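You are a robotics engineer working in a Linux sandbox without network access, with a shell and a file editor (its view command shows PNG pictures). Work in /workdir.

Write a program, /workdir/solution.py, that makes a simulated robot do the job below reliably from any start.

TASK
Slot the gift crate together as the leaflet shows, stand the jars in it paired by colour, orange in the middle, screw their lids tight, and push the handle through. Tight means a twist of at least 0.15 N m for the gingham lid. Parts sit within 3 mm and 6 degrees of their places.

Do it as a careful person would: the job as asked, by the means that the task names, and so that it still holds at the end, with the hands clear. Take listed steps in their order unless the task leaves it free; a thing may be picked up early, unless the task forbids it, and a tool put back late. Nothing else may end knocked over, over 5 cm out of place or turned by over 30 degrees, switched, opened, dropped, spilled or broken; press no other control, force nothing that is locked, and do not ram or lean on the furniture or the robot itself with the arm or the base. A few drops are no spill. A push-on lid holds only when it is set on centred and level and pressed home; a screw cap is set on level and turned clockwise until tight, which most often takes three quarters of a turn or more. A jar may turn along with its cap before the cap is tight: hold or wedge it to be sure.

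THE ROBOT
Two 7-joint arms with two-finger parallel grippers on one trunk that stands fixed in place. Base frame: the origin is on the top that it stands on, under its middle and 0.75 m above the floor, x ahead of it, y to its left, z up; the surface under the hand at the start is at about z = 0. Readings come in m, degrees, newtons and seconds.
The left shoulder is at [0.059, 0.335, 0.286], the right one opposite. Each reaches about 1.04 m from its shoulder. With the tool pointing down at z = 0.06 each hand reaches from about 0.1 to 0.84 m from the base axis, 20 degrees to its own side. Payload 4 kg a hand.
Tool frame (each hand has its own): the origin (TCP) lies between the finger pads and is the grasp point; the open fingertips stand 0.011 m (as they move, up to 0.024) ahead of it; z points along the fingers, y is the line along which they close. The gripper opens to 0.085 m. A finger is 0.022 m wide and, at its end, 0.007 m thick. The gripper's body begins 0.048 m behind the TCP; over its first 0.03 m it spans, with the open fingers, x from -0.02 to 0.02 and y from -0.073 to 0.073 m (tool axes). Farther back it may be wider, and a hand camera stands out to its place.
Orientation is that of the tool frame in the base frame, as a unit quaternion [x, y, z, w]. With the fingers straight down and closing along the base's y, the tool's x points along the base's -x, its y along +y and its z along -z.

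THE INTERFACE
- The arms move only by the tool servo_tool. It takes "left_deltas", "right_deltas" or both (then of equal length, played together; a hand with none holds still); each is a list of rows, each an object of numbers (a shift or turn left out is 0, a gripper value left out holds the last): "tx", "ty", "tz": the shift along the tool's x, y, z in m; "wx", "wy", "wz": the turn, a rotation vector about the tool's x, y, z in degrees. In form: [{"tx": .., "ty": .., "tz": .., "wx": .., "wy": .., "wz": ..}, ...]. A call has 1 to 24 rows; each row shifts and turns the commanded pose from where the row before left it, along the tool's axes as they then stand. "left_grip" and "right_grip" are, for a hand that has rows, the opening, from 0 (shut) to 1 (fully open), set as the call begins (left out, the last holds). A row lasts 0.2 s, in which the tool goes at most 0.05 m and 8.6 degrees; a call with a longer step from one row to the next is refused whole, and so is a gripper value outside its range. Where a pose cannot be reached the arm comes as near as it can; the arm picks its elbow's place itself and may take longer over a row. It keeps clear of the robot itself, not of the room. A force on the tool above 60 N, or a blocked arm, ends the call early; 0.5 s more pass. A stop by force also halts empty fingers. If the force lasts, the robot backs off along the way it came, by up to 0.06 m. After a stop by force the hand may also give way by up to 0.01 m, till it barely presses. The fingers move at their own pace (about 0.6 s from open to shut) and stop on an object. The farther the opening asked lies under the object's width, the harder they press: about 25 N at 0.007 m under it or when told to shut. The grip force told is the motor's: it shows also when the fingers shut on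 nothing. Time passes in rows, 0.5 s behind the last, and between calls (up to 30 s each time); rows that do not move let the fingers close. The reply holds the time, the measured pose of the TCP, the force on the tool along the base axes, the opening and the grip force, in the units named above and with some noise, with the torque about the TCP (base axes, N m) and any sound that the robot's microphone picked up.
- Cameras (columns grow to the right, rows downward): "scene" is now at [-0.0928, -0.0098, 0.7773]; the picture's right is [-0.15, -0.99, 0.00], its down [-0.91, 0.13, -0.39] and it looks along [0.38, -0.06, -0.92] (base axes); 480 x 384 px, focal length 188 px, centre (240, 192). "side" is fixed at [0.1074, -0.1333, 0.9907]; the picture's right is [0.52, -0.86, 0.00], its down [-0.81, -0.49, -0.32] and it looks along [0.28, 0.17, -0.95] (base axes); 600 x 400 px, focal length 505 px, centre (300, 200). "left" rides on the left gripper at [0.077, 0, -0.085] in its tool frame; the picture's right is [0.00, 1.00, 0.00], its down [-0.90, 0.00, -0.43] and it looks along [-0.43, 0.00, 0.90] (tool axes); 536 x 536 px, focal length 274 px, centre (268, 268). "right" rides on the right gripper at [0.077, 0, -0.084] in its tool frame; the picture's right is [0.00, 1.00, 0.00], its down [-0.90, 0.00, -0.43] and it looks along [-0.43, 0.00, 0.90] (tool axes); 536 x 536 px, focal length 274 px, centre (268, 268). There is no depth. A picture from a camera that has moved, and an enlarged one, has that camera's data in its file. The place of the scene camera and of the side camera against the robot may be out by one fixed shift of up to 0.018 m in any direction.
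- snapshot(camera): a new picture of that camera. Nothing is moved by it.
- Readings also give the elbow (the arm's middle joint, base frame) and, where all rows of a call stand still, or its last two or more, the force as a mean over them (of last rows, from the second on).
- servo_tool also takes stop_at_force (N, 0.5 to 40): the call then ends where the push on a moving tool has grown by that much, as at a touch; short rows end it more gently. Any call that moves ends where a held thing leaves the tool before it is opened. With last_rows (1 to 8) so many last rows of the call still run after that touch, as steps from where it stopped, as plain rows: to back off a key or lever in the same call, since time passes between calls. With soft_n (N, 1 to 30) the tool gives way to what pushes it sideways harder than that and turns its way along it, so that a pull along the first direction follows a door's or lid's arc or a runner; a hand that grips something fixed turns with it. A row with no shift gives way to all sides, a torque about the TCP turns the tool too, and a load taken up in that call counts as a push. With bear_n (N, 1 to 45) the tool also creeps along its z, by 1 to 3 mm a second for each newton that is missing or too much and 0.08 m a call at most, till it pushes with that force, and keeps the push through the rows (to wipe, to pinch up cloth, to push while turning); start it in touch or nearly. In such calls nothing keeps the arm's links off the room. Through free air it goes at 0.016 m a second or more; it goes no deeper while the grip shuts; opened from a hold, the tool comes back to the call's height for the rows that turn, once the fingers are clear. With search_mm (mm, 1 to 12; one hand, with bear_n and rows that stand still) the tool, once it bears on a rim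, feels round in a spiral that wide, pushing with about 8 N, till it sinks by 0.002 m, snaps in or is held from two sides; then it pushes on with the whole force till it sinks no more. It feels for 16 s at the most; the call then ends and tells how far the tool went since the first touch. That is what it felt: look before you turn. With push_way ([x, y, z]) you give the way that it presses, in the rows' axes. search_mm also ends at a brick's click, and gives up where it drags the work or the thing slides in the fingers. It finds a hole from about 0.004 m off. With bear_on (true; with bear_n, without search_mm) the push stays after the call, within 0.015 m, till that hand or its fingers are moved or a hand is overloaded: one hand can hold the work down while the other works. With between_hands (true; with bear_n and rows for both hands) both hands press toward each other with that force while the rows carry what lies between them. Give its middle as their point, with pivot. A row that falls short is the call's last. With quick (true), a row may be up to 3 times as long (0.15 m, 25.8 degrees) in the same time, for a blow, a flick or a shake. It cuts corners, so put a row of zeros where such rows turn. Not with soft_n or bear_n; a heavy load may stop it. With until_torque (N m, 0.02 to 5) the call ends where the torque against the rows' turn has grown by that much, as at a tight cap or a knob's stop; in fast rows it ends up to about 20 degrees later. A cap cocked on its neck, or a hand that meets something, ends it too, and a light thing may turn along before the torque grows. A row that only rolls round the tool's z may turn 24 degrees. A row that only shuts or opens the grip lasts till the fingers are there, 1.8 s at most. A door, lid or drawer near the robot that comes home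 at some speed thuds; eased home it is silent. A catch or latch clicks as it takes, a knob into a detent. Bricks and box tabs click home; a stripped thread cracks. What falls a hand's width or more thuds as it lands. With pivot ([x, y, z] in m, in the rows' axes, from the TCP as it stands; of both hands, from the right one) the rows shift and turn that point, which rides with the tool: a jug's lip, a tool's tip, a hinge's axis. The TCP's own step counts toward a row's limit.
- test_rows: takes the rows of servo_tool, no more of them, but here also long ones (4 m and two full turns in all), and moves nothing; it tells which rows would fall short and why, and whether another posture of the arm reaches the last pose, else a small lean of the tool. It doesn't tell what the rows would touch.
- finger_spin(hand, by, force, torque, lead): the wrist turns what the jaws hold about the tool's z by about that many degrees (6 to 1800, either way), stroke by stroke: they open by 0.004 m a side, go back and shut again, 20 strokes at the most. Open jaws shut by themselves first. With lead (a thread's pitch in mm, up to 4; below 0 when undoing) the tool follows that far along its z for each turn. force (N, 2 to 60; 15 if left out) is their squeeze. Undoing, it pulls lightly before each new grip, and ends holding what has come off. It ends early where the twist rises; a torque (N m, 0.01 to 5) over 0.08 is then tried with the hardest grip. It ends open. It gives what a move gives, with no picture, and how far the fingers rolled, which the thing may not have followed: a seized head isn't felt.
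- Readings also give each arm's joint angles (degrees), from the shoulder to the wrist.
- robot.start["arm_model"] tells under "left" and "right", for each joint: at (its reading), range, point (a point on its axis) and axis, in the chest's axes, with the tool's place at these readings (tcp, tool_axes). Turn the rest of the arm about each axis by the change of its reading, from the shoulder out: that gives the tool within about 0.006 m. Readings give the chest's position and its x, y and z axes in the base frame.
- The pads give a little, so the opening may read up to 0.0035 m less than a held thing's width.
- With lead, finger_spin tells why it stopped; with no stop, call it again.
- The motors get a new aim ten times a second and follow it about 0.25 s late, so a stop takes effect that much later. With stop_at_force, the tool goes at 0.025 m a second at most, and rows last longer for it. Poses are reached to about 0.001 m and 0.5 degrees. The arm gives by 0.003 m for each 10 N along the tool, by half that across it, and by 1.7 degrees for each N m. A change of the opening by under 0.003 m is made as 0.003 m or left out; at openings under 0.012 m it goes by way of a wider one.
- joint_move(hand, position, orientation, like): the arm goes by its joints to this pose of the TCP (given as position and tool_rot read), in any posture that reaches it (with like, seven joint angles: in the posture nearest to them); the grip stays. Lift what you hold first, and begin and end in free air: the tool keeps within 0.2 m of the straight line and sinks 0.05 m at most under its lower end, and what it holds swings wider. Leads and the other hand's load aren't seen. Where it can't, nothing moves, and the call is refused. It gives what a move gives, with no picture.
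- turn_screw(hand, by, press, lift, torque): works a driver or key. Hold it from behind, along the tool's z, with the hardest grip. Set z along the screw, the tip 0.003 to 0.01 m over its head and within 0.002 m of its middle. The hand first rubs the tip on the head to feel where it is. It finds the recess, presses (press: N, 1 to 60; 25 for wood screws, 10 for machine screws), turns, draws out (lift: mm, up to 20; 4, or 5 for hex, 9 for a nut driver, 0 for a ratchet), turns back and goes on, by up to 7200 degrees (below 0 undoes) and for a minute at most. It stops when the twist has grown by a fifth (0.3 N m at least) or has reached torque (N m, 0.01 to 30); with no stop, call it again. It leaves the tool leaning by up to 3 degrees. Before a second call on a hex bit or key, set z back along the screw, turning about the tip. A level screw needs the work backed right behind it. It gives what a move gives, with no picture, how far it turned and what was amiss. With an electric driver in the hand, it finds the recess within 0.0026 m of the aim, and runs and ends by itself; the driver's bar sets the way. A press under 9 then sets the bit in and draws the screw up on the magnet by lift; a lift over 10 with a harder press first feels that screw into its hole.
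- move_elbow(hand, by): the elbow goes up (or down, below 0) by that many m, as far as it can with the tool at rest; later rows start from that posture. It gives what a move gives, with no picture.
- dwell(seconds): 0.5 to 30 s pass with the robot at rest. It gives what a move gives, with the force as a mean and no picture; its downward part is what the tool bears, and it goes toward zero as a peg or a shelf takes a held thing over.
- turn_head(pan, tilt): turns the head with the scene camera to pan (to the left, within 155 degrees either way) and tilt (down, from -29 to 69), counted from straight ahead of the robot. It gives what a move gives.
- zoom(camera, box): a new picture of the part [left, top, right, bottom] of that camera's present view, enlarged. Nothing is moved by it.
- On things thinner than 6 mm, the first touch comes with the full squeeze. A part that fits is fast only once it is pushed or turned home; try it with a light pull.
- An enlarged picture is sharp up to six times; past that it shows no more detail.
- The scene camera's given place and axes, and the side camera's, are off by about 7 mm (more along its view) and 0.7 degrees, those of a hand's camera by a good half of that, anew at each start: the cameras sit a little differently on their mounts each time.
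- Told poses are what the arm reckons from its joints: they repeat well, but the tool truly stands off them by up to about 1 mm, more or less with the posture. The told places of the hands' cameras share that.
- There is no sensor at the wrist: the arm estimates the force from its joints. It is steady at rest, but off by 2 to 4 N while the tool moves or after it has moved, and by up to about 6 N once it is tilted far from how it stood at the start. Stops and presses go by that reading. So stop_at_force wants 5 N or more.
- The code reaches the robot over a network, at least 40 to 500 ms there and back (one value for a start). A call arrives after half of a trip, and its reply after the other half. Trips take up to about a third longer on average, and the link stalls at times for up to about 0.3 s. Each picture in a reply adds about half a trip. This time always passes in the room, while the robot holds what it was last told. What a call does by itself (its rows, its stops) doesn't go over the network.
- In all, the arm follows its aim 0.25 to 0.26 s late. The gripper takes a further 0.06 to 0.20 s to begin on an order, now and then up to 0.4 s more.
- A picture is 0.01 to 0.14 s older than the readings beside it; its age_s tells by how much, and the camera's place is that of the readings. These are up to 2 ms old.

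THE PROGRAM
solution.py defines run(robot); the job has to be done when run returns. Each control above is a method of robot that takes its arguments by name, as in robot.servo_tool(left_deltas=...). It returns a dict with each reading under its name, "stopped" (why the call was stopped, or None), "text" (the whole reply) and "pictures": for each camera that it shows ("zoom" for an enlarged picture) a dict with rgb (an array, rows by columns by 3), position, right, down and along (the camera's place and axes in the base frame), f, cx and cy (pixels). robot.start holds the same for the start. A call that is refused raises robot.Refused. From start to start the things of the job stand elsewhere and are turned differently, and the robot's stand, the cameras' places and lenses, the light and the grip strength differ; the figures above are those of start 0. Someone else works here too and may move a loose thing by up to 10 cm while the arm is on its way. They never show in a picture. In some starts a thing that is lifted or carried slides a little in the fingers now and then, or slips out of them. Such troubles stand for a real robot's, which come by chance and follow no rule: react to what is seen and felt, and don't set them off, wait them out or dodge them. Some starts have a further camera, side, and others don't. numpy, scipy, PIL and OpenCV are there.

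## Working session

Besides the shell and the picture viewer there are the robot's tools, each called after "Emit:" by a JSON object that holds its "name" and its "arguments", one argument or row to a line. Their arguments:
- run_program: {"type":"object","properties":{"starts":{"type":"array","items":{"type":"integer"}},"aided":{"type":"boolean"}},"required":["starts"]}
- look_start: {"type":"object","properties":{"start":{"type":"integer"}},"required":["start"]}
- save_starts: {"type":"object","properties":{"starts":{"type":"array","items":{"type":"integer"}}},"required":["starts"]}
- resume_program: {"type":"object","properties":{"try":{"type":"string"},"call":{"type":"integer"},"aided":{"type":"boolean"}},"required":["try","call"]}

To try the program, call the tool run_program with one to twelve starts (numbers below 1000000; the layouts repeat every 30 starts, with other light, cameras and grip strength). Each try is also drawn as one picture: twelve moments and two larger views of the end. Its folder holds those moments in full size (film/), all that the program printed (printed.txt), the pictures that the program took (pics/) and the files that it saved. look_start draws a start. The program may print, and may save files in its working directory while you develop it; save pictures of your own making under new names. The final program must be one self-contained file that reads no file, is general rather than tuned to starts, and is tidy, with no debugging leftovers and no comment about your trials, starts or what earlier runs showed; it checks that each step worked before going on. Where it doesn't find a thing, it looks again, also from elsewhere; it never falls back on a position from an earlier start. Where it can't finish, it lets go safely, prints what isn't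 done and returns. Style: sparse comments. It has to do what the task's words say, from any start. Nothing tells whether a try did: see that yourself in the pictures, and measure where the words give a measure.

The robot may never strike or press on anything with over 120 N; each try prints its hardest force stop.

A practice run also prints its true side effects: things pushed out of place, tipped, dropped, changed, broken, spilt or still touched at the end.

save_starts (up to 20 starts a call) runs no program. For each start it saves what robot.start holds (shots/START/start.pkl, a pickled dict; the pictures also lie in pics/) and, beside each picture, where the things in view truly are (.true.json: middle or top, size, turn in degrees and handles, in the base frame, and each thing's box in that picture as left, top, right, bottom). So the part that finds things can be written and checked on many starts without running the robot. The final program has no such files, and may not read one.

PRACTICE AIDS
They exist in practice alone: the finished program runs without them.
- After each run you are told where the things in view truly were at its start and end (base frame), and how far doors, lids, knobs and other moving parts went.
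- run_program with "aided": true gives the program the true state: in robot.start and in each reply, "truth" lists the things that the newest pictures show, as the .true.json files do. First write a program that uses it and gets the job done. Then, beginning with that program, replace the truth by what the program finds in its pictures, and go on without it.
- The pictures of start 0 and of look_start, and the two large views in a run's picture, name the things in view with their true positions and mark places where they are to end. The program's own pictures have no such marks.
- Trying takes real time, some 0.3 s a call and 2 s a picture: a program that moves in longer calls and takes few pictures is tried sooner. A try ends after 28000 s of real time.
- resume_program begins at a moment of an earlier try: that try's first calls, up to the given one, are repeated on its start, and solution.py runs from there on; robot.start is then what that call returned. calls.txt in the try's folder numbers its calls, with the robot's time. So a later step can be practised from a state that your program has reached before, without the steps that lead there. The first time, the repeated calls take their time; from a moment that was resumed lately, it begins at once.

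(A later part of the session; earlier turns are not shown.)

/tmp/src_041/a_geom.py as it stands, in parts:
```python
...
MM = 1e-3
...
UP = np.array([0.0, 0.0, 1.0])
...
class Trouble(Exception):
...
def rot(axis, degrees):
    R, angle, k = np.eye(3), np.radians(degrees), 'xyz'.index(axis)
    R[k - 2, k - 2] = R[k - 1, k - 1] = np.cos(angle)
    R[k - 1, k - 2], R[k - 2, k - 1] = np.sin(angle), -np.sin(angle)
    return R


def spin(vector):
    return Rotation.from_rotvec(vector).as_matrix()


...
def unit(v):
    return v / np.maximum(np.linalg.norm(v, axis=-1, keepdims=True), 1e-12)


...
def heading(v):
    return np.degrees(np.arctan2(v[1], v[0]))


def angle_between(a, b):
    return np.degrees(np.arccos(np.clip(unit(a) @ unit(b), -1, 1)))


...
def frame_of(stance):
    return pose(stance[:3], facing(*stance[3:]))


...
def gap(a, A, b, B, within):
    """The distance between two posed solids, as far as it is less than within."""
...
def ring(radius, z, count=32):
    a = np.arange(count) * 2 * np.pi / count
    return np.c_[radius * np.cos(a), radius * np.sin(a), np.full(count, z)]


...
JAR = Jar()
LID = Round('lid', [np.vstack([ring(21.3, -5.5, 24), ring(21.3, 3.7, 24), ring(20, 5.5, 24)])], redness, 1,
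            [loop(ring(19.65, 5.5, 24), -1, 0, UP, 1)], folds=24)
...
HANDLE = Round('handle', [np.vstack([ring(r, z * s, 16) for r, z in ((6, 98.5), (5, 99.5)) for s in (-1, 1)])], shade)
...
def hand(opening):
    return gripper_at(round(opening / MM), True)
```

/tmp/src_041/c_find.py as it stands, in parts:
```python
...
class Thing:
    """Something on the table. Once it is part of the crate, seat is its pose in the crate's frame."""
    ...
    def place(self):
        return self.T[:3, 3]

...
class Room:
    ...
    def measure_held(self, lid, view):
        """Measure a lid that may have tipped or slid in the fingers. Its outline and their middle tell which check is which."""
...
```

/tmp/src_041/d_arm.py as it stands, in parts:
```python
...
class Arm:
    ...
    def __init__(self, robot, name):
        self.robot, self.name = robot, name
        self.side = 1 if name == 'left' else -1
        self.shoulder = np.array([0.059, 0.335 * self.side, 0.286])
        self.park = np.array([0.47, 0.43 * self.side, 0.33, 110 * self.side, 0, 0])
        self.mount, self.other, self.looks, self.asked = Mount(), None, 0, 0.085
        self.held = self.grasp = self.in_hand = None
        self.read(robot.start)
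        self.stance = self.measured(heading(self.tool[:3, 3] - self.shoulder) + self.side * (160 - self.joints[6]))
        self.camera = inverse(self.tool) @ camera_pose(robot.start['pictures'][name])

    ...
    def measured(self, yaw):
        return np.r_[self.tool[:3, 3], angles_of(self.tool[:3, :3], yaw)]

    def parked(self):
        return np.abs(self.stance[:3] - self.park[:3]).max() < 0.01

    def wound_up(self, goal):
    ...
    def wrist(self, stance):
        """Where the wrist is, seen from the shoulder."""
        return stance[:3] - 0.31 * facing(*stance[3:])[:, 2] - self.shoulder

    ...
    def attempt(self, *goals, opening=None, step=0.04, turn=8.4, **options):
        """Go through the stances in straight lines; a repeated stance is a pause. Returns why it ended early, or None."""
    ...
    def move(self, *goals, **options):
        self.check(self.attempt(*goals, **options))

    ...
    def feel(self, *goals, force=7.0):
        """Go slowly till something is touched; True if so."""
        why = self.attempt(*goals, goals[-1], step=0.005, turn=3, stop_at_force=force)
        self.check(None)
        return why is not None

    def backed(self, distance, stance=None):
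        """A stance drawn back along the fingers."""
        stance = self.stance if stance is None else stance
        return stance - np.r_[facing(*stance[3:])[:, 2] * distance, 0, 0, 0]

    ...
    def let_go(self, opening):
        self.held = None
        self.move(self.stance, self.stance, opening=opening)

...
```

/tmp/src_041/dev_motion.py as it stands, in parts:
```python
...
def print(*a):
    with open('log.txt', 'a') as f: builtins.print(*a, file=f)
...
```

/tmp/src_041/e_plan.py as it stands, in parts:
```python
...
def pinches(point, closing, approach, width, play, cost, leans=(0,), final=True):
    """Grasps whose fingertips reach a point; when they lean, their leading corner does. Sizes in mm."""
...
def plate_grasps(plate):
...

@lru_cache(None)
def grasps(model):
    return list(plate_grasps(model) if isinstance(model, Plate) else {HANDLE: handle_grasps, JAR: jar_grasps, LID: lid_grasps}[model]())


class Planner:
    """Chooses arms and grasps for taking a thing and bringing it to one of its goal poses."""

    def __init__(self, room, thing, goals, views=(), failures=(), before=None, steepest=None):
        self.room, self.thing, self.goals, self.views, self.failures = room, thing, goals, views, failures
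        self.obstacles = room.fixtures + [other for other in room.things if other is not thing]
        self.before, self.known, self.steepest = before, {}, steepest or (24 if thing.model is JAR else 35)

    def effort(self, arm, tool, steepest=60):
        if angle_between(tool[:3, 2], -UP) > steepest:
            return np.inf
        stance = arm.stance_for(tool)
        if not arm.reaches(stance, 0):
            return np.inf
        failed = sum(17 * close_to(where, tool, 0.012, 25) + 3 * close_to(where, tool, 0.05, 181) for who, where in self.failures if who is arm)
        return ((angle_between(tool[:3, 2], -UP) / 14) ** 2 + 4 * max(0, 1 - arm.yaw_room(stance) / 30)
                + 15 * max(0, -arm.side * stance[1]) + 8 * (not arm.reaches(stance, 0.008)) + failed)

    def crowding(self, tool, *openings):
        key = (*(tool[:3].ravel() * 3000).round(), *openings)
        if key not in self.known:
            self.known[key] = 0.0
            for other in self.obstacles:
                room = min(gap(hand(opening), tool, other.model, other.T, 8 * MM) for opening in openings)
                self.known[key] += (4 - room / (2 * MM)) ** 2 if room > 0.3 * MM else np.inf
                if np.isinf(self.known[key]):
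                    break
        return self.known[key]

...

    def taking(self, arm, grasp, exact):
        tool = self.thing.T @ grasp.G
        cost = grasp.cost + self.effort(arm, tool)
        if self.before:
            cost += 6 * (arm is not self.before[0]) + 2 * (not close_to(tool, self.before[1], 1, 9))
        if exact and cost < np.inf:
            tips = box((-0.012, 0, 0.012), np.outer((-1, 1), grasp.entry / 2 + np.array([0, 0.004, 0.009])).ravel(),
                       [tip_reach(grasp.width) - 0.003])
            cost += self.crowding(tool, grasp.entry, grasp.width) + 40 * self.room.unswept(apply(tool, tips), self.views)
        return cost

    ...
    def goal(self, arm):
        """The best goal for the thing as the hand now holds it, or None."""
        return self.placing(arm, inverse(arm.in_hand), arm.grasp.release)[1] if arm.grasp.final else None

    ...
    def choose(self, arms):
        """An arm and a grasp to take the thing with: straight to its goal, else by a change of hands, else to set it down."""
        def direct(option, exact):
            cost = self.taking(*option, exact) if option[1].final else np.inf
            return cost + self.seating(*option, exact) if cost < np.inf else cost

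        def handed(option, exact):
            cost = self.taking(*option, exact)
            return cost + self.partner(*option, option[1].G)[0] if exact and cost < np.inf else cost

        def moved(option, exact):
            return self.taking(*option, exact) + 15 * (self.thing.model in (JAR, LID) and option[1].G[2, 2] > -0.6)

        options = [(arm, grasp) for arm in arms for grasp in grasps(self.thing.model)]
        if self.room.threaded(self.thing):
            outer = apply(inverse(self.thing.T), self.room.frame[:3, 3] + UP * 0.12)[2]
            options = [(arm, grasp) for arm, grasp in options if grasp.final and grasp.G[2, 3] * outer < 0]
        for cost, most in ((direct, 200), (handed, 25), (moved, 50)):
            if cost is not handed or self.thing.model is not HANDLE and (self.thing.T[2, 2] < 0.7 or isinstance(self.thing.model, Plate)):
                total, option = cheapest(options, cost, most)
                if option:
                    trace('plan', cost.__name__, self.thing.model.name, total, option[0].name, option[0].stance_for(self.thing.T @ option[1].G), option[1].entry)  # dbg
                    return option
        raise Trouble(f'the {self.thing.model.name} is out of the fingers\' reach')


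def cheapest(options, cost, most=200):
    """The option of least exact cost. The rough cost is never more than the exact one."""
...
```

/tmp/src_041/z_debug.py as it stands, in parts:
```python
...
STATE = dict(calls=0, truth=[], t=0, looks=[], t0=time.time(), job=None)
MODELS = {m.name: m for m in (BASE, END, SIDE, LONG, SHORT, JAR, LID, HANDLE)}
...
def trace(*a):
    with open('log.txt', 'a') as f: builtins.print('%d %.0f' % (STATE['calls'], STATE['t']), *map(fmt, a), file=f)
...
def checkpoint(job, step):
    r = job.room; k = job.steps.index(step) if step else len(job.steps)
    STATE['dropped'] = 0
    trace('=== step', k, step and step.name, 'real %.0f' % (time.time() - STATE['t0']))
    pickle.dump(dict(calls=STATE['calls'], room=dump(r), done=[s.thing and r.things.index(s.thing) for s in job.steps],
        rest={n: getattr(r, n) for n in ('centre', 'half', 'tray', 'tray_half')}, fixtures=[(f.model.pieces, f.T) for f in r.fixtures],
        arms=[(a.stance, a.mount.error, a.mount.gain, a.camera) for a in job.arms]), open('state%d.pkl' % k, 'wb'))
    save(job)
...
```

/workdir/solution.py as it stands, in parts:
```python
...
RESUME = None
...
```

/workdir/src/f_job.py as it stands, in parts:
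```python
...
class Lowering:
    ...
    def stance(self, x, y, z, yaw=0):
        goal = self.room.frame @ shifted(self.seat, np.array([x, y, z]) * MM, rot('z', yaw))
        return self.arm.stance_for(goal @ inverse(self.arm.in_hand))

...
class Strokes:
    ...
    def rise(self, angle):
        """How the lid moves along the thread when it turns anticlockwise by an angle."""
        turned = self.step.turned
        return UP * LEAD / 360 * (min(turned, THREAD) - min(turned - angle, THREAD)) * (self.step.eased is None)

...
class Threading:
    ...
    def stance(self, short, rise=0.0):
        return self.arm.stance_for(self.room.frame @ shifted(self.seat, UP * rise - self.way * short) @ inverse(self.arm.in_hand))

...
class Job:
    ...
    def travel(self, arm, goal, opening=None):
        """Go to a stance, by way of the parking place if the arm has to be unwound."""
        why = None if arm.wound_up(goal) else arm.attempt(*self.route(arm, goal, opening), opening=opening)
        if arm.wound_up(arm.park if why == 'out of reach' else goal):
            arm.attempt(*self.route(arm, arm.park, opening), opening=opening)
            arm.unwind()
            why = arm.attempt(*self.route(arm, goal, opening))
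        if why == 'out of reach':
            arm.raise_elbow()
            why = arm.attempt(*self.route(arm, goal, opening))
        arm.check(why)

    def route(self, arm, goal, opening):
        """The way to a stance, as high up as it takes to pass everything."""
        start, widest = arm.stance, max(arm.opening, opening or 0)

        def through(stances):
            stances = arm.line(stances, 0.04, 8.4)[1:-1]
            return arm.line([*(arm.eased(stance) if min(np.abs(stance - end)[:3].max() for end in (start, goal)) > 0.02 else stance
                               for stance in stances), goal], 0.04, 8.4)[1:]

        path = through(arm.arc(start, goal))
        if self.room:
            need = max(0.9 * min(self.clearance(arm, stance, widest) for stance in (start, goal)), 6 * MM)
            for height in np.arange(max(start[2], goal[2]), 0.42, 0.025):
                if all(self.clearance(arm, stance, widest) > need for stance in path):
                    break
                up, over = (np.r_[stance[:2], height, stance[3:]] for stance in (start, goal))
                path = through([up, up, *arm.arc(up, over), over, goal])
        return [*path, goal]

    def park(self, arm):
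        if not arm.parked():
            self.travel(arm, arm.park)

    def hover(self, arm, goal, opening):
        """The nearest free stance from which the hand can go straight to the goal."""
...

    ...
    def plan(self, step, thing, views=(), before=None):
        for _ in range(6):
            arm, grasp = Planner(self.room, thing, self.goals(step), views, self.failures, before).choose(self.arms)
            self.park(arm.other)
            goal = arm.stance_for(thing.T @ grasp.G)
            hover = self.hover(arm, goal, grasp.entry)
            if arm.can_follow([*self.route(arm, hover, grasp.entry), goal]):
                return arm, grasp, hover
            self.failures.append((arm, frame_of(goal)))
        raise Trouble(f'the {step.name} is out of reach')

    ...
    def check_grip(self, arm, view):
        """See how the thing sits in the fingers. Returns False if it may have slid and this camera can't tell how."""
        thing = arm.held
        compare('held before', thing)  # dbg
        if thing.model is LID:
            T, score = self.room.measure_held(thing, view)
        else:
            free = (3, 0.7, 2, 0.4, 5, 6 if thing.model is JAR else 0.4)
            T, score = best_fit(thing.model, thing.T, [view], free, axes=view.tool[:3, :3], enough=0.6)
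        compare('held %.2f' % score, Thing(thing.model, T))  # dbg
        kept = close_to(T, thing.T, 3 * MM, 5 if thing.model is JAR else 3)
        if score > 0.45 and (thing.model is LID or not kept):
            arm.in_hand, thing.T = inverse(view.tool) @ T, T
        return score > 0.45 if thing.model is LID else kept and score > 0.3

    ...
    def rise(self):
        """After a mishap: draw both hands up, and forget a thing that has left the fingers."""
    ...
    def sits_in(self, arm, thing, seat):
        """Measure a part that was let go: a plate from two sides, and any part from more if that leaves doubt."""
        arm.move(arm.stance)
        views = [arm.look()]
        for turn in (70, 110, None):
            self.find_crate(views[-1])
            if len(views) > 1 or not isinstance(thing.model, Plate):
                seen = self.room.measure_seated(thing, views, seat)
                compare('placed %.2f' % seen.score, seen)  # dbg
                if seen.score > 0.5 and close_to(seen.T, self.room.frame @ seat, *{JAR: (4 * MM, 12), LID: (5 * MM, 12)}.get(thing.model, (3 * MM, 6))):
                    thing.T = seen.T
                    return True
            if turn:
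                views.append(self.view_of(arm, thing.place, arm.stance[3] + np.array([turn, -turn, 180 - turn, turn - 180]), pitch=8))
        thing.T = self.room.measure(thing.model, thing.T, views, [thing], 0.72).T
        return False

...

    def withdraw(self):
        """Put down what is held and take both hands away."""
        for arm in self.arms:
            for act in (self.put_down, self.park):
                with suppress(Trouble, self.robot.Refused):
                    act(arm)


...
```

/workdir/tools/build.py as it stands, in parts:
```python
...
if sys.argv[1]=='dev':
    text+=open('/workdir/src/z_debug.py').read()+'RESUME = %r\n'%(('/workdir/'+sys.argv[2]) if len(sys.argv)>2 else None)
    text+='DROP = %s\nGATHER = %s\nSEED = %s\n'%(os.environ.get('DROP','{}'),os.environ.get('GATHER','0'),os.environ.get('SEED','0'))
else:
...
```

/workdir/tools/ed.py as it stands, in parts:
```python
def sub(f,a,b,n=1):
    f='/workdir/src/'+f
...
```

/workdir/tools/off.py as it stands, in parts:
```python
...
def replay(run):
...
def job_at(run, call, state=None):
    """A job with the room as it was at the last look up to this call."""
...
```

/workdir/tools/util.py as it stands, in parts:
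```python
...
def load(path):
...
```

View /workdir/v/m.png

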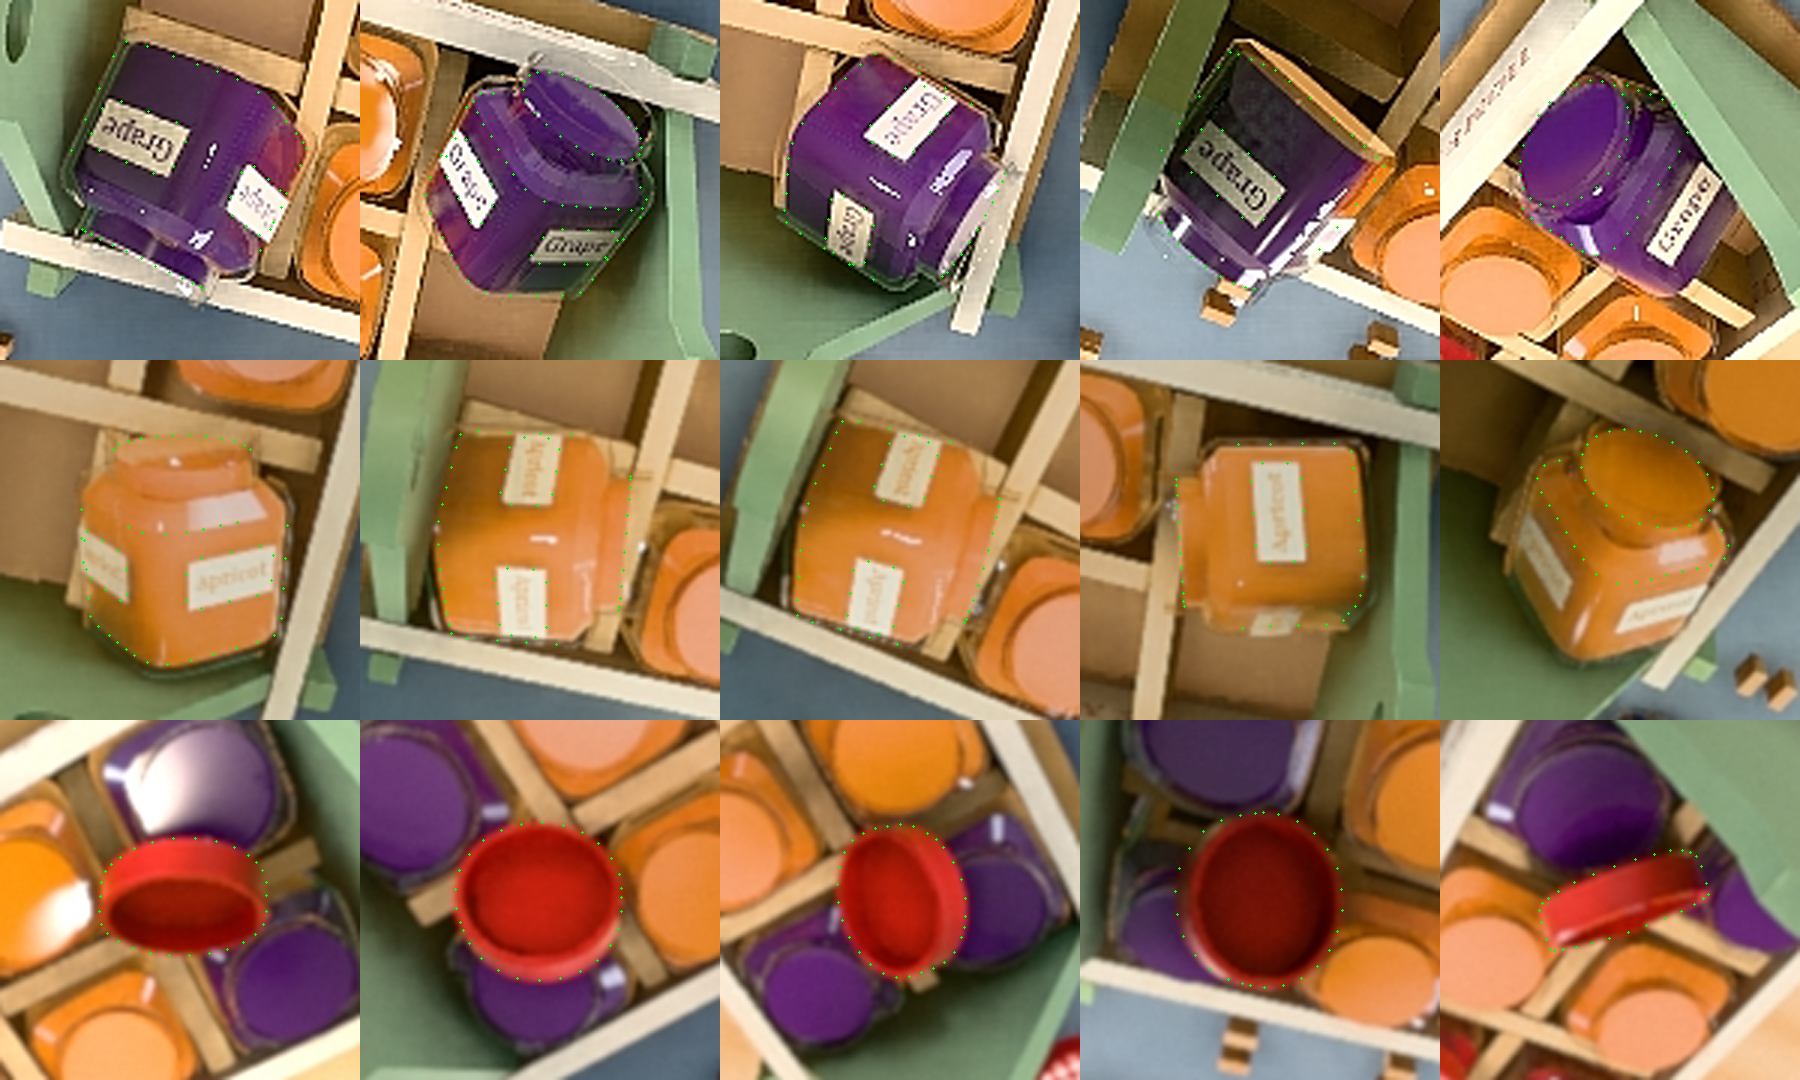

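```bash
cd /workdir; cat > tools/e1.py <<'E'
from ed import sub
sub('e_plan.py','''@lru_cache(None)
def grasps(model):
    return list(plate_grasps(model) if isinstance(model, Plate) else {HANDLE: handle_grasps, JAR: jar_grasps, LID: lid_grasps}[model]())
''','''@lru_cache(None)
def grasps(model):
    return list(plate_grasps(model) if isinstance(model, Plate) else {HANDLE: handle_grasps, JAR: jar_grasps, LID: lid_grasps}[model]())


def pinches_round(point, closing, width, reach, cost):
    """Grasps from all round a line through a point, whose fingertips pass it by a reach. Sizes in mm."""
    first = unit(np.cross(closing, (0.6, 0.8, 0) if closing[2] else UP))
    for angle, (play, more) in product(range(0, 360, 15), ((12, 0), (6, 3))):
        approach = spin(np.multiply(closing, np.radians(angle))) @ first
        yield from pinches(point + reach * approach, closing, approach, width, play, cost + more, final=False)


def makeshifts(model):
    """Poor grasps, good enough to lift a thing out of a tight spot."""
    if model is JAR:
        for turn in (0, 30, 45, 60, 90, 120, 135, 150):
            closing, corner = rot('z', turn)[:, 0], np.abs(rot('z', turn)[:2, 0]) * 14.5
            for z in (-15, -7, 1):
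                yield from pinches_round(UP * z, closing, 2 * corner.sum() + 15, 3 + np.ptp(corner) if turn % 90 else -7, 4 * bool(turn % 90))
        for reach in (0, -8):
            yield from pinches_round(0 * UP, UP, 52, reach, 2 - reach / 3)
        for side, play in product(ring(1, 0, 24), (12, 6)):
            yield from pinches(16.5 * UP + 5 * side, np.cross(side, UP), unit(side - 0.01 * UP), 36, play, 6 - play / 3, final=False)
    elif model is LID:
        for side in ring(1, 0, 24):
            yield from pinches_round(-UP, side, 42, 3, 0)
            yield from pinches_round(side * 17, UP, 11, 4, 2)
    elif model is not HANDLE:
        for corner in model.middles[::4] * [1, 0, 1]:
            inward = corner - unit(corner * [0.3, 1, 1]) * 0.007
            yield from pinches_round(inward / MM, (0, 1, 0), 8, 5, 0)
''')
E
(cd tools; python3 e1.py); python3 tools/build.py dev; cat > tools/t3.py <<'E'
from off import *
for run,call in (('runs/041_start122',499),('runs/041_start127',449),('runs/041_start126',878),('runs/041_start124',217),('runs/041_start121',176)):
    allv=replay(run); nxt=[v.call for v in allv if v.call>call][0]
    job,_=job_at(run,nxt)
    for a in job.arms: a.stance=a.park; a.tool=frame_of(a.park)
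    t=[t for t in job.room.things if t.seat is None and t.model is not HANDLE and angle_between(t.T[:3,2],UP)>30][0]
    p=Planner(job.room,t,[t.T]); t0=time.time(); res=[]
    gs=list(makeshifts(t.model))
    for a in job.arms:
        for g in gs:
            c=p.taking(a,g,True)
            if c<np.inf: res.append((c,a.name,round(g.width*1000),round(g.entry*1000),round(angle_between((t.T@g.G)[:3,2],-UP)),round(p.crowding(t.T@g.G,g.entry,g.width))))
    res.sort(); print(run,t.model.name,len(gs),len(res),'%.0fs'%(time.time()-t0))
    seen=set()
    for r in res:
        if r[2] not in seen: seen.add(r[2]); print('   %.0f'%r[0],*r[1:])
E
python3 tools/t3.py
```

```text
2699 lines
runs/041_start122 jar 2592 42 3s
   4 right 52 64 18 0
runs/041_start127 jar 2592 34 2s
   9 right 56 68 14 4
   14 right 36 42 10 9
runs/041_start126 lid 4608 0 7s
runs/041_start124 side 3360 20 2s
   23 right 8 14 50 0
runs/041_start121 end 4512 298 1s
   18 left 8 20 59 0
```

```bash
cd /workdir; cat > tools/t3.py <<'E'
from off import *
run,call='runs/041_start126',878
allv=replay(run); nxt=[v.call for v in allv if v.call>call][0]
job,_=job_at(run,nxt)
for a in job.arms: a.stance=a.park; a.tool=frame_of(a.park)
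t=[t for t in job.room.things if t.seat is None and t.model is not HANDLE and angle_between(t.T[:3,2],UP)>30][0]
p=Planner(job.room,t,[t.T]); res=[]
print([(o.model.name,round(gap(LID,t.T,o.model,o.T,0.02)*1000,1)) for o in job.room.things if o is not t and gap(LID,t.T,o.model,o.T,0.02)<0.02])
gs=list(makeshifts(t.model))
for side in ring(1,0,24):
    gs+=list(pinches(side*18.5-UP*0.5,side,UP,5,8,0,(0,-15,15,-30,30),False))
    for r in (9,12): gs+=list(pinches_round(-UP,side,42.1,-r+9,0))
for g in gs:
    tool=t.T@g.G; tilt=angle_between(tool[:3,2],-UP)
    if tilt<65:
        gaps=[(min(gap(hand(o),tool,x.model,x.T,0.008) for o in (g.entry,g.width)),k) for k,x in enumerate(job.room.things) if x is not t]
        res.append((-min(gaps)[0]*1000,round(g.width*1000,1),round(g.entry*1000),round(tilt),job.room.things[min(gaps)[1]].model.name,[round(p.effort(a,tool),0) for a in job.arms]))
res.sort(); seen={}
for r in res:
    seen[r[1]]=seen.get(r[1],0)+1
    if seen[r[1]]<4: print('   %.1f'%-r[0],*r[1:])
E
python3 tools/t3.py
```

```text
[('long divider', np.float64(3.0)), ('short divider', np.float64(2.8)), ('jar', np.float64(-0.6)), ('jar', np.float64(0.6)), ('jar', np.float64(5.5)), ('jar', np.float64(1.4))]
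   5.2 5.0 13 61 jar [inf, inf]
   5.2 5.0 13 61 jar [inf, inf]
   4.9 5.0 13 55 end [inf, inf]
   -0.9 42.1 48 17 jar [np.float64(2.0), np.float64(1.0)]
   -0.9 42.1 48 17 jar [np.float64(5.0), np.float64(1.0)]
   -0.9 42.1 54 17 jar [np.float64(2.0), np.float64(1.0)]
   -2.5 11.0 17 44 jar [inf, np.float64(10.0)]
   -2.5 11.0 17 44 jar [inf, inf]
   -2.5 11.0 17 44 jar [np.float64(10.0), inf]
   -3.7 42.0 48 47 jar [inf, np.float64(11.0)]
   -3.7 42.0 48 47 jar [inf, np.float64(11.0)]
   -3.7 42.0 48 47 jar [inf, np.float64(11.0)]
```

```bash
cd /workdir; cat >> tools/t3.py <<'E'
print([ (round(-r[0],1),r[3],r[4],min(r[5])) for r in res if r[1]==5 and min(r[5])<np.inf][:12])
E
python3 tools/t3.py | tail -1; grep -n "lid" start0/pics/000_side.true.json 2>/dev/null | head -3; python3 - <<'E'
import json,glob
f=sorted(glob.glob('/workdir/shots/0/pics/*.true.json'))[0]
d=json.load(open(f)); d=d if isinstance(d,list) else d.get('things',d)
print([t for t in d if 'lid' in t['name']][:1])
E
for r in 036 037 038 039 040; do grep -hE "left the tool|slipped out" runs/${r}_*/printed.txt | cut -d: -f1 ; done | sed 's/.* //' | sort | uniq -c
```

```text
[(np.float64(4.9), 60, 'jar', np.float64(20.0)), (np.float64(4.8), 56, 'jar', np.float64(16.0)), (np.float64(4.8), 56, 'jar', np.float64(16.0)), (np.float64(4.8), 58, 'end', np.float64(21.0)), (np.float64(4.5), 40, 'jar', np.float64(8.0)), (np.float64(4.5), 40, 'jar', np.float64(8.0)), (np.float64(4.4), 46, 'jar', np.float64(11.0)), (np.float64(4.4), 46, 'jar', np.float64(11.0)), (np.float64(4.4), 52, 'jar', np.float64(14.0)), (np.float64(4.4), 52, 'jar', np.float64(15.0)), (np.float64(4.4), 47, 'jar', np.float64(11.0)), (np.float64(4.4), 47, 'jar', np.float64(11.0))]
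[{'name': 'gingham lid', 'centre': [0.361, -0.17, 0.015], 'size': [0.042, 0.042, 0.011], 'yaw': -90.0, 'tilt': 0, 'foot_top_z': [0.009, 0.02], 'box': [0, 128, 16, 163]}]
      1 divider
      4 end
      5 jar
      3 lid
```

```bash
cd /workdir; cat > tools/e1.py <<'E'
from ed import sub
sub('e_plan.py','''            yield from pinches_round(-UP, side, 42, 3, 0)
            yield from pinches_round(side * 17, UP, 11, 4, 2)
''','''            yield from pinches_round(-UP, side, 42, 3, 0)
            yield from pinches_round(side * 17, UP, 11, 4, 2)
            yield from pinches(side * 18.2 + 0.5 * UP, side, UP, 5.5, 8, 4, (0, -15, 15), final=False)
''')
sub('e_plan.py','''    def taking(self, arm, grasp, exact):
        tool = self.thing.T @ grasp.G
        cost = grasp.cost + self.effort(arm, tool)
''','''    def taking(self, arm, grasp, exact, steepest=60):
        tool = self.thing.T @ grasp.G
        cost = grasp.cost + self.effort(arm, tool, steepest)
''')
sub('e_plan.py','''        def moved(option, exact):
            return self.taking(*option, exact) + 15 * (self.thing.model in (JAR, LID) and option[1].G[2, 2] > -0.6)

        options = [(arm, grasp) for arm in arms for grasp in grasps(self.thing.model)]
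''','''        def moved(option, exact):
            return self.taking(*option, exact, 70) + 15 * (self.thing.model in (JAR, LID) and option[1].G[2, 2] > -0.6)

        options = list(product(arms, grasps(self.thing.model)))
''')
sub('e_plan.py','''                total, option = cheapest(options, cost, most)
                if option:
''','''                total, option = cheapest(options + list(product(arms, makeshifts(self.thing.model))) * (cost is moved), cost, most)
                if option and (total < 70 or cost is moved or not self.failures):
''')
sub('e_plan.py','''def makeshifts(model):
    """Poor grasps, good enough to lift a thing out of a tight spot."""
''','''def makeshift_grasps(model):
    """Poor grasps, good enough to lift a thing out of a tight spot."""
''')
sub('e_plan.py','''class Planner:
''','''@lru_cache(None)
def makeshifts(model):
    return list(makeshift_grasps(model))


class Planner:
''')
sub('e_plan.py','''def pinches_round(point, closing, width, reach, cost):''','''def pinches_round(point, closing, width, reach, cost):''')
sub('e_plan.py','''((12, 0), (6, 3))):
        approach = spin(np.multiply(closing, np.radians(angle))) @ first''','''((12, 30), (6, 33))):
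        approach = spin(np.multiply(closing, np.radians(angle))) @ first''')
sub('e_plan.py','36, play, 6 - play / 3, final=False)','36, play, 36 - play / 3, final=False)')
sub('e_plan.py','5.5, 8, 4, (0, -15, 15)','5.5, 8, 34, (0, -15, 15)')
sub('d_arm.py','''        return np.abs(self.stance[:3] - self.park[:3]).max() < 0.01
''','''        return min(np.abs(self.stance[:3] - place[:3]).max() for place in (self.park, self.aloft)) < 0.01
''')
sub('d_arm.py','''        self.mount, self.other, self.looks''','''        self.aloft = self.park + [0, 0.03 * self.side, 0.19, 0, 0, 0]
        self.mount, self.other, self.looks''')
sub('f_job.py','''        """Go to a stance, by way of the parking place if the arm has to be unwound."""
''','''        """Go to a stance, by way of the parking place if the arm has to be unwound."""
        self.make_way(arm, goal)
''')
sub('f_job.py','''    def route(self, arm, goal, opening):
''','''    def make_way(self, arm, goal):
        """Lift the other hand from its parking place if this arm's wrist is to cross over to that side."""
        if arm.side * (arm.shoulder + arm.wrist(goal))[1] < -0.15 and arm.other.parked() and arm.other.stance[2] < 0.4:
            arm.other.attempt(arm.other.aloft, arm.other.aloft)

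    def route(self, arm, goal, opening):
''')
sub('f_job.py','np.arange(max(start[2], goal[2]), 0.42, 0.025)','np.arange(min(max(start[2], goal[2]), 0.41), 0.42, 0.025)')
sub('f_job.py','''            hover = self.hover(arm, goal, grasp.entry)
''','''            hover = self.hover(arm, goal, grasp.entry)
            self.make_way(arm, hover)
''')
sub('f_job.py','''        if thing.model is LID:
            T, score = self.room.measure_held(thing, view)
''','''        if thing.model is LID and arm.grasp.width > 0.01:
            T, score = self.room.measure_held(thing, view)
''')
sub('f_job.py','''    def withdraw(self):
        """Put down what is held and take both hands away."""
        for arm in self.arms:
            for act in (self.put_down, self.park):
''','''    def lay_down(self, arm):
        """Lower what the hand still holds till it rests on something, and let go."""
        if arm.held and arm.feel(np.r_[arm.stance[:2], 0, arm.stance[3:]], force=5.5):
            arm.let_go(arm.grasp.entry)
            arm.move(arm.backed(0.08), step=0.02)

    def withdraw(self):
        """Put down what is held and take both hands away."""
        for arm in self.arms:
            for act in (self.put_down, self.lay_down, self.park):
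''')
sub('z_debug.py','''    return True
def finish''','''    if AT:
        look = [l for l in pickle.load(open(os.path.dirname(RESUME) + '/looks.pkl', 'rb'))['looks'] if l['call'] <= AT][-1]
        drop = [x for x in pickle.load(open(os.path.dirname(RESUME) + '/looks.pkl', 'rb'))['drops'] if x['call'] <= AT][-1]
        STATE['calls'] = AT; r.frame = look['things']['frame']
        loose = []
        for name, T, score, jam, seat in look['things']['things']:
            if seat is None: t = Thing(MODELS[name], T, score); t.jam = jam; loose.append(t)
        ref = look['tool'][:3, 3]
        gone = min((t for t in loose if t.model.name == drop['name'] and t.jam == drop['jam']), key=lambda t: np.linalg.norm(t.place - ref))
        r.things = [t for t in r.things if t.seat is not None] + [t for t in loose if t is not gone]
        for t in r.things:
            if t.seat is not None: t.T = r.frame @ t.seat
        for a in job.arms: a.stance = a.measured(heading(a.tool[:3, 3] - a.shoulder) + a.side * (160 - a.joints[6])); a.asked = 0 if a.opening < 0.004 else a.opening
        job.lost = drop['T'][:3, 3]; job.dropped = drop['T']; job.rise()
        job.steps = job.steps[:[s.done for s in job.steps].index(False) + MORE + 1] if MORE is not None else job.steps
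        if MORE is not None: Job.inspect = lambda self: None
    return True
def finish''')
E
(cd tools; python3 e1.py); sed -i "s|    text+='DROP = %s|    text+='AT = %s\\\\nMORE = %s\\\\n'%(os.environ.get('AT','0'),os.environ.get('MORE','None'))\n&|" tools/build.py; cat tools/build.py | sed -n 4,8p; AT=480 MORE=0 python3 tools/build.py dev runs/041_start122/state11.pkl; sed -n 478,483p runs/041_start122/calls.txt | cut -c1-150
```

```text
if sys.argv[1]=='dev':
    text+=open('/workdir/src/z_debug.py').read()+'RESUME = %r\n'%(('/workdir/'+sys.argv[2]) if len(sys.argv)>2 else None)
    text+='AT = %s\nMORE = %s\n'%(os.environ.get('AT','0'),os.environ.get('MORE','None'))
    text+='DROP = %s\nGATHER = %s\nSEED = %s\n'%(os.environ.get('DROP','{}'),os.environ.get('GATHER','0'),os.environ.get('SEED','0'))
else:
2737 lines
478 938.9 s servo_tool
479 940.6 s servo_tool
480 942.1 s servo_tool
481 943.4 s servo_tool
482 944.9 s servo_tool
483 946.2 s servo_tool
```

```bash
cd /workdir; cat runs/040_*/log.txt runs/039_*/log.txt| awk '$3=="plan"{n=$5; v=$6; if(n=="long"||n=="short"){v=$7}; k=$4" "n; if(v>m[k])m[k]=v; s[k]+=v; c[k]++} END{for(k in m) print k, c[k], s[k]/c[k], m[k]}'
```

```text
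handed lid 6 19.6267 39.51
direct handle 72 15.2013 48.88
direct lid 447 18.4524 58.49
handed long 4 20.6075 24.6
moved side 3 13.9467 14.3
direct long 70 2.47303 13.09
handed end 3 3.89433 3.913
handed jar 4 14.5975 14.61
direct side 144 0.632423 16.08
direct short 126 10.405 13.19
handed short 29 41.9434 77.71
moved lid 28 19.2979 27.54
direct jar 459 4.42071 10.35
direct end 153 0.9909 2.138
```

Emit:
{"name": "resume_program", "arguments": {
  "try": "041_start122",
  "call": 480
}}

```text
start 122: the program ran to its end; ended at 2445 s after 740 calls; force stops 0; side effects: none; picture: runs/042_start122/film.png
truly, at the start (base frame, m): crate end middle [0.348, 0.22, 0.072], turned -90.0 degrees; crate side middle [0.515, 0.27, 0.028], turned -90.0 degrees; short divider middle [0.207, 0.137, 0.015], turned 98.0 degrees; crate end middle [0.292, 0.22, 0.072], turned -90.0 degrees; crate side middle [0.463, 0.27, 0.028], turned -90.0 degrees; short divider middle [0.455, -0.07, 0.024], turned -90.0 degrees; long divider middle [0.408, 0.27, 0.024], turned -90.0 degrees; little cherry jam jar middle [0.535, -0.19, 0.035], turned 116.0 degrees; little cherry jam jar middle [0.437, -0.25, 0.035], turned -90.0 degrees; little apricot jam jar middle [0.612, -0.32, 0.026], turned -132.0 degrees; little apricot jam jar middle [0.437, -0.33, 0.035], turned -90.0 degrees; little grape jam jar middle [0.513, -0.33, 0.035], turned -90.0 degrees; little grape jam jar middle [0.437, -0.17, 0.035], turned -90.0 degrees; crate handle middle [0.515, 0.0, 0.023], turned 0.0 degrees; gingham lid middle [0.361, -0.17, 0.015], turned -90.0 degrees; gingham lid middle [0.256, -0.157, 0.015], turned 28.0 degrees
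truly, at the end (base frame, m): crate end middle [0.341, -0.086, 0.073], turned 180.0 degrees; crate side middle [0.285, 0.0, 0.04], turned -90.0 degrees; short divider middle [0.342, 0.028, 0.038], turned 179.0 degrees; crate end middle [0.341, 0.083, 0.073], turned -180.0 degrees; crate side middle [0.398, -0.001, 0.04], turned -90.0 degrees; short divider middle [0.34, -0.028, 0.036], turned 178.0 degrees; long divider middle [0.341, 0.0, 0.036], turned -93.0 degrees; little cherry jam jar middle [0.313, 0.055, 0.047], turned 89.0 degrees; little cherry jam jar middle [0.371, 0.055, 0.047], turned 179.0 degrees; little apricot jam jar middle [0.313, 0.0, 0.047], turned 88.0 degrees; little apricot jam jar middle [0.371, 0.001, 0.047], turned -87.0 degrees; little grape jam jar middle [0.368, -0.057, 0.059], turned 16.0 degrees; little grape jam jar middle [0.447, -0.254, 0.035], turned 134.0 degrees; crate handle middle [0.466, 0.062, 0.015], turned 36.0 degrees; gingham lid middle [0.361, -0.17, 0.015], turned -90.0 degrees; gingham lid middle [0.256, -0.157, 0.015], turned 28.0 degrees
grape jar: the jar catches
grape jar: the jar was set down for a new grip
grape jar: the jar catches
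grape jar: the jar catches
grape jar: the jar catches
grape jar: the jar catches
grape jar: the jar catches
grape jar: the jar catches
grape jar: the jar catches
grape jar: the jar catches
Stopped: the grape jar would not go in
Not done: grape jar
```

```bash
cd /workdir; grep -vE " crate |held before|stock" runs/042_start122/log.txt | cut -c1-170 | head -70
```

```text
483 946 === step 11 grape jar real 429
497 973 found handle ((None [ 0.601 -0.056  0.025] 0.57 84))
497 973 found lid ()
497 973 found handle ()
497 973 plan direct jar 2.75 right [  0.4381  -0.1724   0.0748 -21.1064   0.       0.    ] 0.05
500 1008 seen jar [ 438.1 -172.6   35. ] y-5.46 tilt 0.0
500 1008 plan direct jar 2.75 right [  0.4381  -0.1726   0.0748 -20.4606   0.       0.    ] 0.05
503 1012 seen jar [ 437.9 -172.4   35. ] y-6.18 tilt 0.0
503 1012 plan direct jar 2.75 right [  0.4379  -0.1724   0.0748 -21.1832  -0.       0.    ] 0.05
507 1020 grip jar 0.0356 0.036
511 1027 held 0.93 jar [369.  -47.  139.3] y-89.83 tilt 0.7
513 1028 held 0.78 jar [368.7 -44.4 122.4] y-89.93 tilt 5.4
514 1028 side vantage [  0.489    0.0251   0.2228 210.     -22.5     38.9711]
516 1034 sighted 0.68 jar [368.9 -42.  119.2] y-91.29 tilt 4.5
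519 1046   .. stopped in row 3 (right hand): the force on the tool changed by as much as was asked; the commanded   
519 1046 lowered 69.33
519 1046 lowered jar [369.4 -44.8 116.1] y-90.45 tilt 1.3
522 1048 held 0.70 jar [368.9 -44.7 145.8] y-89.62 tilt 2.1
523 1048 side vantage [  0.4895   0.0245   0.2457 210.     -22.5     38.9711]
525 1054 sighted 0.83 jar [368.7 -48.8 148. ] y-89.46 tilt 2.9
528 1065 held 0.85 jar [368.5 -45.1 118.9] y-91.39 tilt 0.8
530 1068   .. stopped in row 3 (right hand): the force on the tool changed by as much as was asked; the commanded   
530 1068 lowered 72.71
530 1068 lowered jar [370.  -44.3 119.5] y-90.06 tilt 0.9
533 1070 held 0.84 jar [369.4 -45.5 147.9] y-91.23 tilt 0.6
534 1070 side vantage [  0.4899   0.0247   0.2491 210.     -22.5     38.9711]
536 1076 sighted 0.85 jar [369.6 -45.2 148.4] y-89.38 tilt 0.0
539 1087 held 0.83 jar [368.9 -44.2 119.3] y-91.88 tilt 0.6
541 1090   .. stopped in row 3 (right hand): the force on the tool changed by as much as was asked; the commanded   
541 1090 lowered 72.3
541 1090 lowered jar [371.  -44.4 119.2] y-90.09 tilt 0.9
544 1092 held 0.86 jar [369.2 -44.6 148.1] y-91.23 tilt 1.0
545 1092 side vantage [  0.4897   0.0252   0.2491 210.     -22.5     38.9711]
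547 1098 sighted 0.85 jar [369.5 -44.1 148.8] y-89.27 tilt 0.9
550 1107 held 0.83 jar [368.5 -44.7 119.6] y-92.35 tilt 0.8
552 1110   .. stopped in row 1 (right hand): the force on the tool changed by as much as was asked; the commanded   
552 1110 lowered 69.21
552 1110 lowered jar [368.6 -44.8 116.2] y-90.33 tilt 0.5
555 1112 held 0.86 jar [369.4 -44.9 144.7] y-92.51 tilt 1.3
556 1112 side vantage [  0.4901   0.0252   0.246  210.     -22.5     38.9711]
558 1118 sighted 0.84 jar [369.7 -44.2 145.7] y-91.27 tilt 0.6
561 1128 held 0.85 jar [368.9 -45.2 115.5] y-92.36 tilt 1.0
563 1134   .. stopped in row 3 (right hand): the force on the tool changed by as much as was asked; the commanded   
563 1134 lowered 68.81
563 1134 lowered jar [369.4 -45.  115.8] y-90.25 tilt 0.6
566 1136 held 0.85 jar [369.1 -46.8 144.8] y-91.33 tilt 0.3
567 1136 side vantage [  0.4898   0.0231   0.2462 210.     -22.5     38.9711]
569 1142 sighted 0.85 jar [369.3 -46.5 145.3] y-89.78 tilt 0.0
572 1152 held 0.86 jar [368.2 -47.1 115.1] y-92.65 tilt 1.2
574 1155   .. stopped in row 4 (right hand): the force on the tool changed by as much as was asked; the commanded   
574 1155 lowered 68.56
574 1155 lowered jar [371.9 -52.5 115.5] y-90.09 tilt 0.7
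575 1156 TROUBLE the jar catches
585 1178 held 0.81 jar [ 383.4 -233.6  199.4] y-135.56 tilt 8.5
587 1182   .. stopped in row 8 (right hand): the force on the tool changed by as much as was asked; the commanded   
589 1185 TROUBLE the jar was set down for a new grip
594 1192 plan direct jar 2.751 right [   0.4463   -0.2505    0.0752 -148.8642    0.2562   -0.0043] 0.05
597 1197 seen jar [ 445.8 -249.    35. ] y-136.67 tilt 0.0
597 1197 plan direct jar 2.75 right [   0.4458   -0.249     0.0748 -151.6651   -0.        0.    ] 0.05
600 1202 seen jar [ 445.6 -248.7   35. ] y-136.54 tilt 0.0
600 1202 plan direct jar 2.75 right [   0.4456   -0.2487    0.0748 -151.5433    0.        0.    ] 0.05
604 1209 grip jar 0.0356 0.036
608 1215 held 0.92 jar [368.1 -46.4 139.1] y-89.74 tilt 0.6
610 1217 held 0.89 jar [369.8 -45.9 114.2] y-90.49 tilt 1.1
612 1223   .. stopped in row 3 (right hand): the force on the tool changed by as much as was asked; the commanded   
612 1223 lowered 68.59
612 1223 lowered jar [370.7 -45.7 115.5] y-89.86 tilt 0.7
615 1225 held 0.92 jar [369.4 -46.  143.4] y-88.63 tilt 1.7
616 1225 side vantage [  0.4901   0.0247   0.2453 210.     -22.5     38.9711]
618 1231 sighted 0.86 jar [369.5 -45.7 143.9] y-88.72 tilt 2.0
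```

View /workdir/runs/042_start122/film.png

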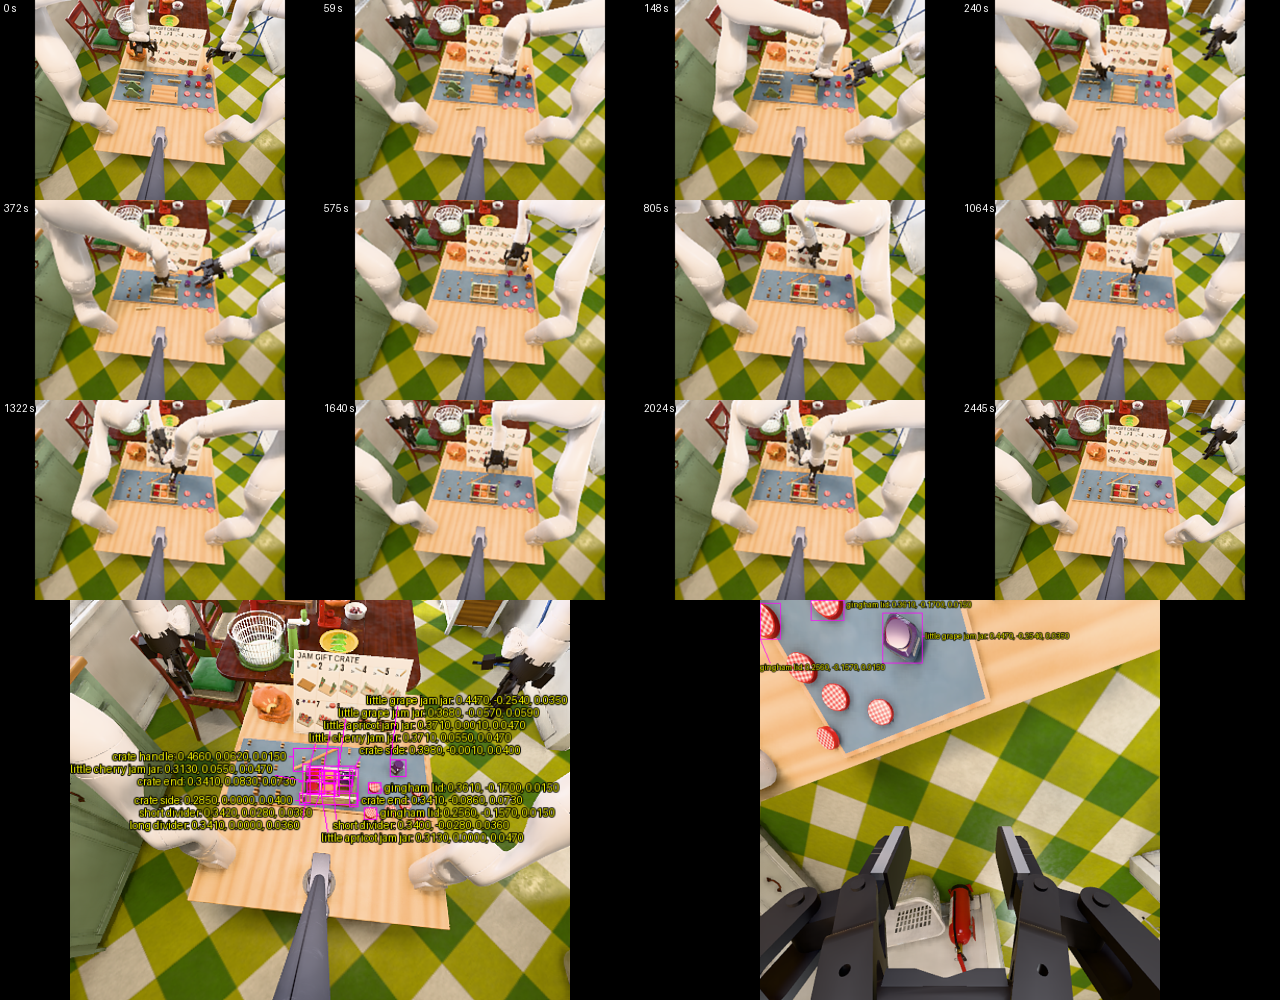

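```bash
cd /workdir; cat > tools/e1.py <<'E'
from ed import sub
sub('z_debug.py','''        job.steps = job.steps[:[s.done for s in job.steps].index(False) + MORE + 1] if MORE is not None else job.steps
        if MORE is not None: Job.inspect = lambda self: None
''','')
sub('z_debug.py','''    STATE['dropped'] = 0
    trace(''','''    STATE['dropped'] = 0
    if MORE is not None and k > STATE.setdefault('first', k) + MORE: raise Trouble('enough')
    trace(''')
sub('e_plan.py','if option and (total < 70 or cost is moved or not self.failures):','if option and (total < 110 or cost is moved):')
E
(cd tools; python3 e1.py); AT=480 MORE=0 python3 tools/build.py dev runs/041_start122/state11.pkl
```

```text
2736 lines
```

Emit:
{"name": "resume_program", "arguments": {
  "try": "041_start122",
  "call": 480
}}

```text
start 122: the program ran to its end; ended at 1087 s after 57 calls; force stops 0; side effects: none; picture: runs/043_start122/film.png
truly, at the start (base frame, m): crate end middle [0.348, 0.22, 0.072], turned -90.0 degrees; crate side middle [0.515, 0.27, 0.028], turned -90.0 degrees; short divider middle [0.207, 0.137, 0.015], turned 98.0 degrees; crate end middle [0.292, 0.22, 0.072], turned -90.0 degrees; crate side middle [0.463, 0.27, 0.028], turned -90.0 degrees; short divider middle [0.455, -0.07, 0.024], turned -90.0 degrees; long divider middle [0.408, 0.27, 0.024], turned -90.0 degrees; little cherry jam jar middle [0.535, -0.19, 0.035], turned 116.0 degrees; little cherry jam jar middle [0.437, -0.25, 0.035], turned -90.0 degrees; little apricot jam jar middle [0.612, -0.32, 0.026], turned -132.0 degrees; little apricot jam jar middle [0.437, -0.33, 0.035], turned -90.0 degrees; little grape jam jar middle [0.513, -0.33, 0.035], turned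 -90.0 degrees; little grape jam jar middle [0.437, -0.17, 0.035], turned -90.0 degrees; crate handle middle [0.515, 0.0, 0.023], turned 0.0 degrees; gingham lid middle [0.361, -0.17, 0.015], turned -90.0 degrees; gingham lid middle [0.256, -0.157, 0.015], turned 28.0 degrees
truly, at the end (base frame, m): crate end middle [0.34, -0.084, 0.073], turned 180.0 degrees; crate side middle [0.284, 0.0, 0.04], turned -90.0 degrees; short divider middle [0.341, 0.028, 0.036], turned -180.0 degrees; crate end middle [0.341, 0.084, 0.073], turned 180.0 degrees; crate side middle [0.397, -0.001, 0.04], turned -90.0 degrees; short divider middle [0.34, -0.028, 0.036], turned -178.0 degrees; long divider middle [0.34, 0.0, 0.036], turned -91.0 degrees; little cherry jam jar middle [0.312, 0.054, 0.047], turned 88.0 degrees; little cherry jam jar middle [0.369, 0.055, 0.047], turned 179.0 degrees; little apricot jam jar middle [0.313, 0.0, 0.047], turned 92.0 degrees; little apricot jam jar middle [0.369, 0.0, 0.047], turned -90.0 degrees; little grape jam jar middle [0.367, -0.057, 0.047], turned -91.0 degrees; little grape jam jar middle [0.439, -0.173, 0.035], turned -97.0 degrees; crate handle middle [0.466, 0.062, 0.015], turned 36.0 degrees; gingham lid middle [0.361, -0.17, 0.015], turned -90.0 degrees; gingham lid middle [0.256, -0.157, 0.015], turned 28.0 degrees
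Stopped: enough
Not done: grape jar, cherry lid, cherry lid, apricot lid, apricot lid, grape lid, grape lid, handle
```

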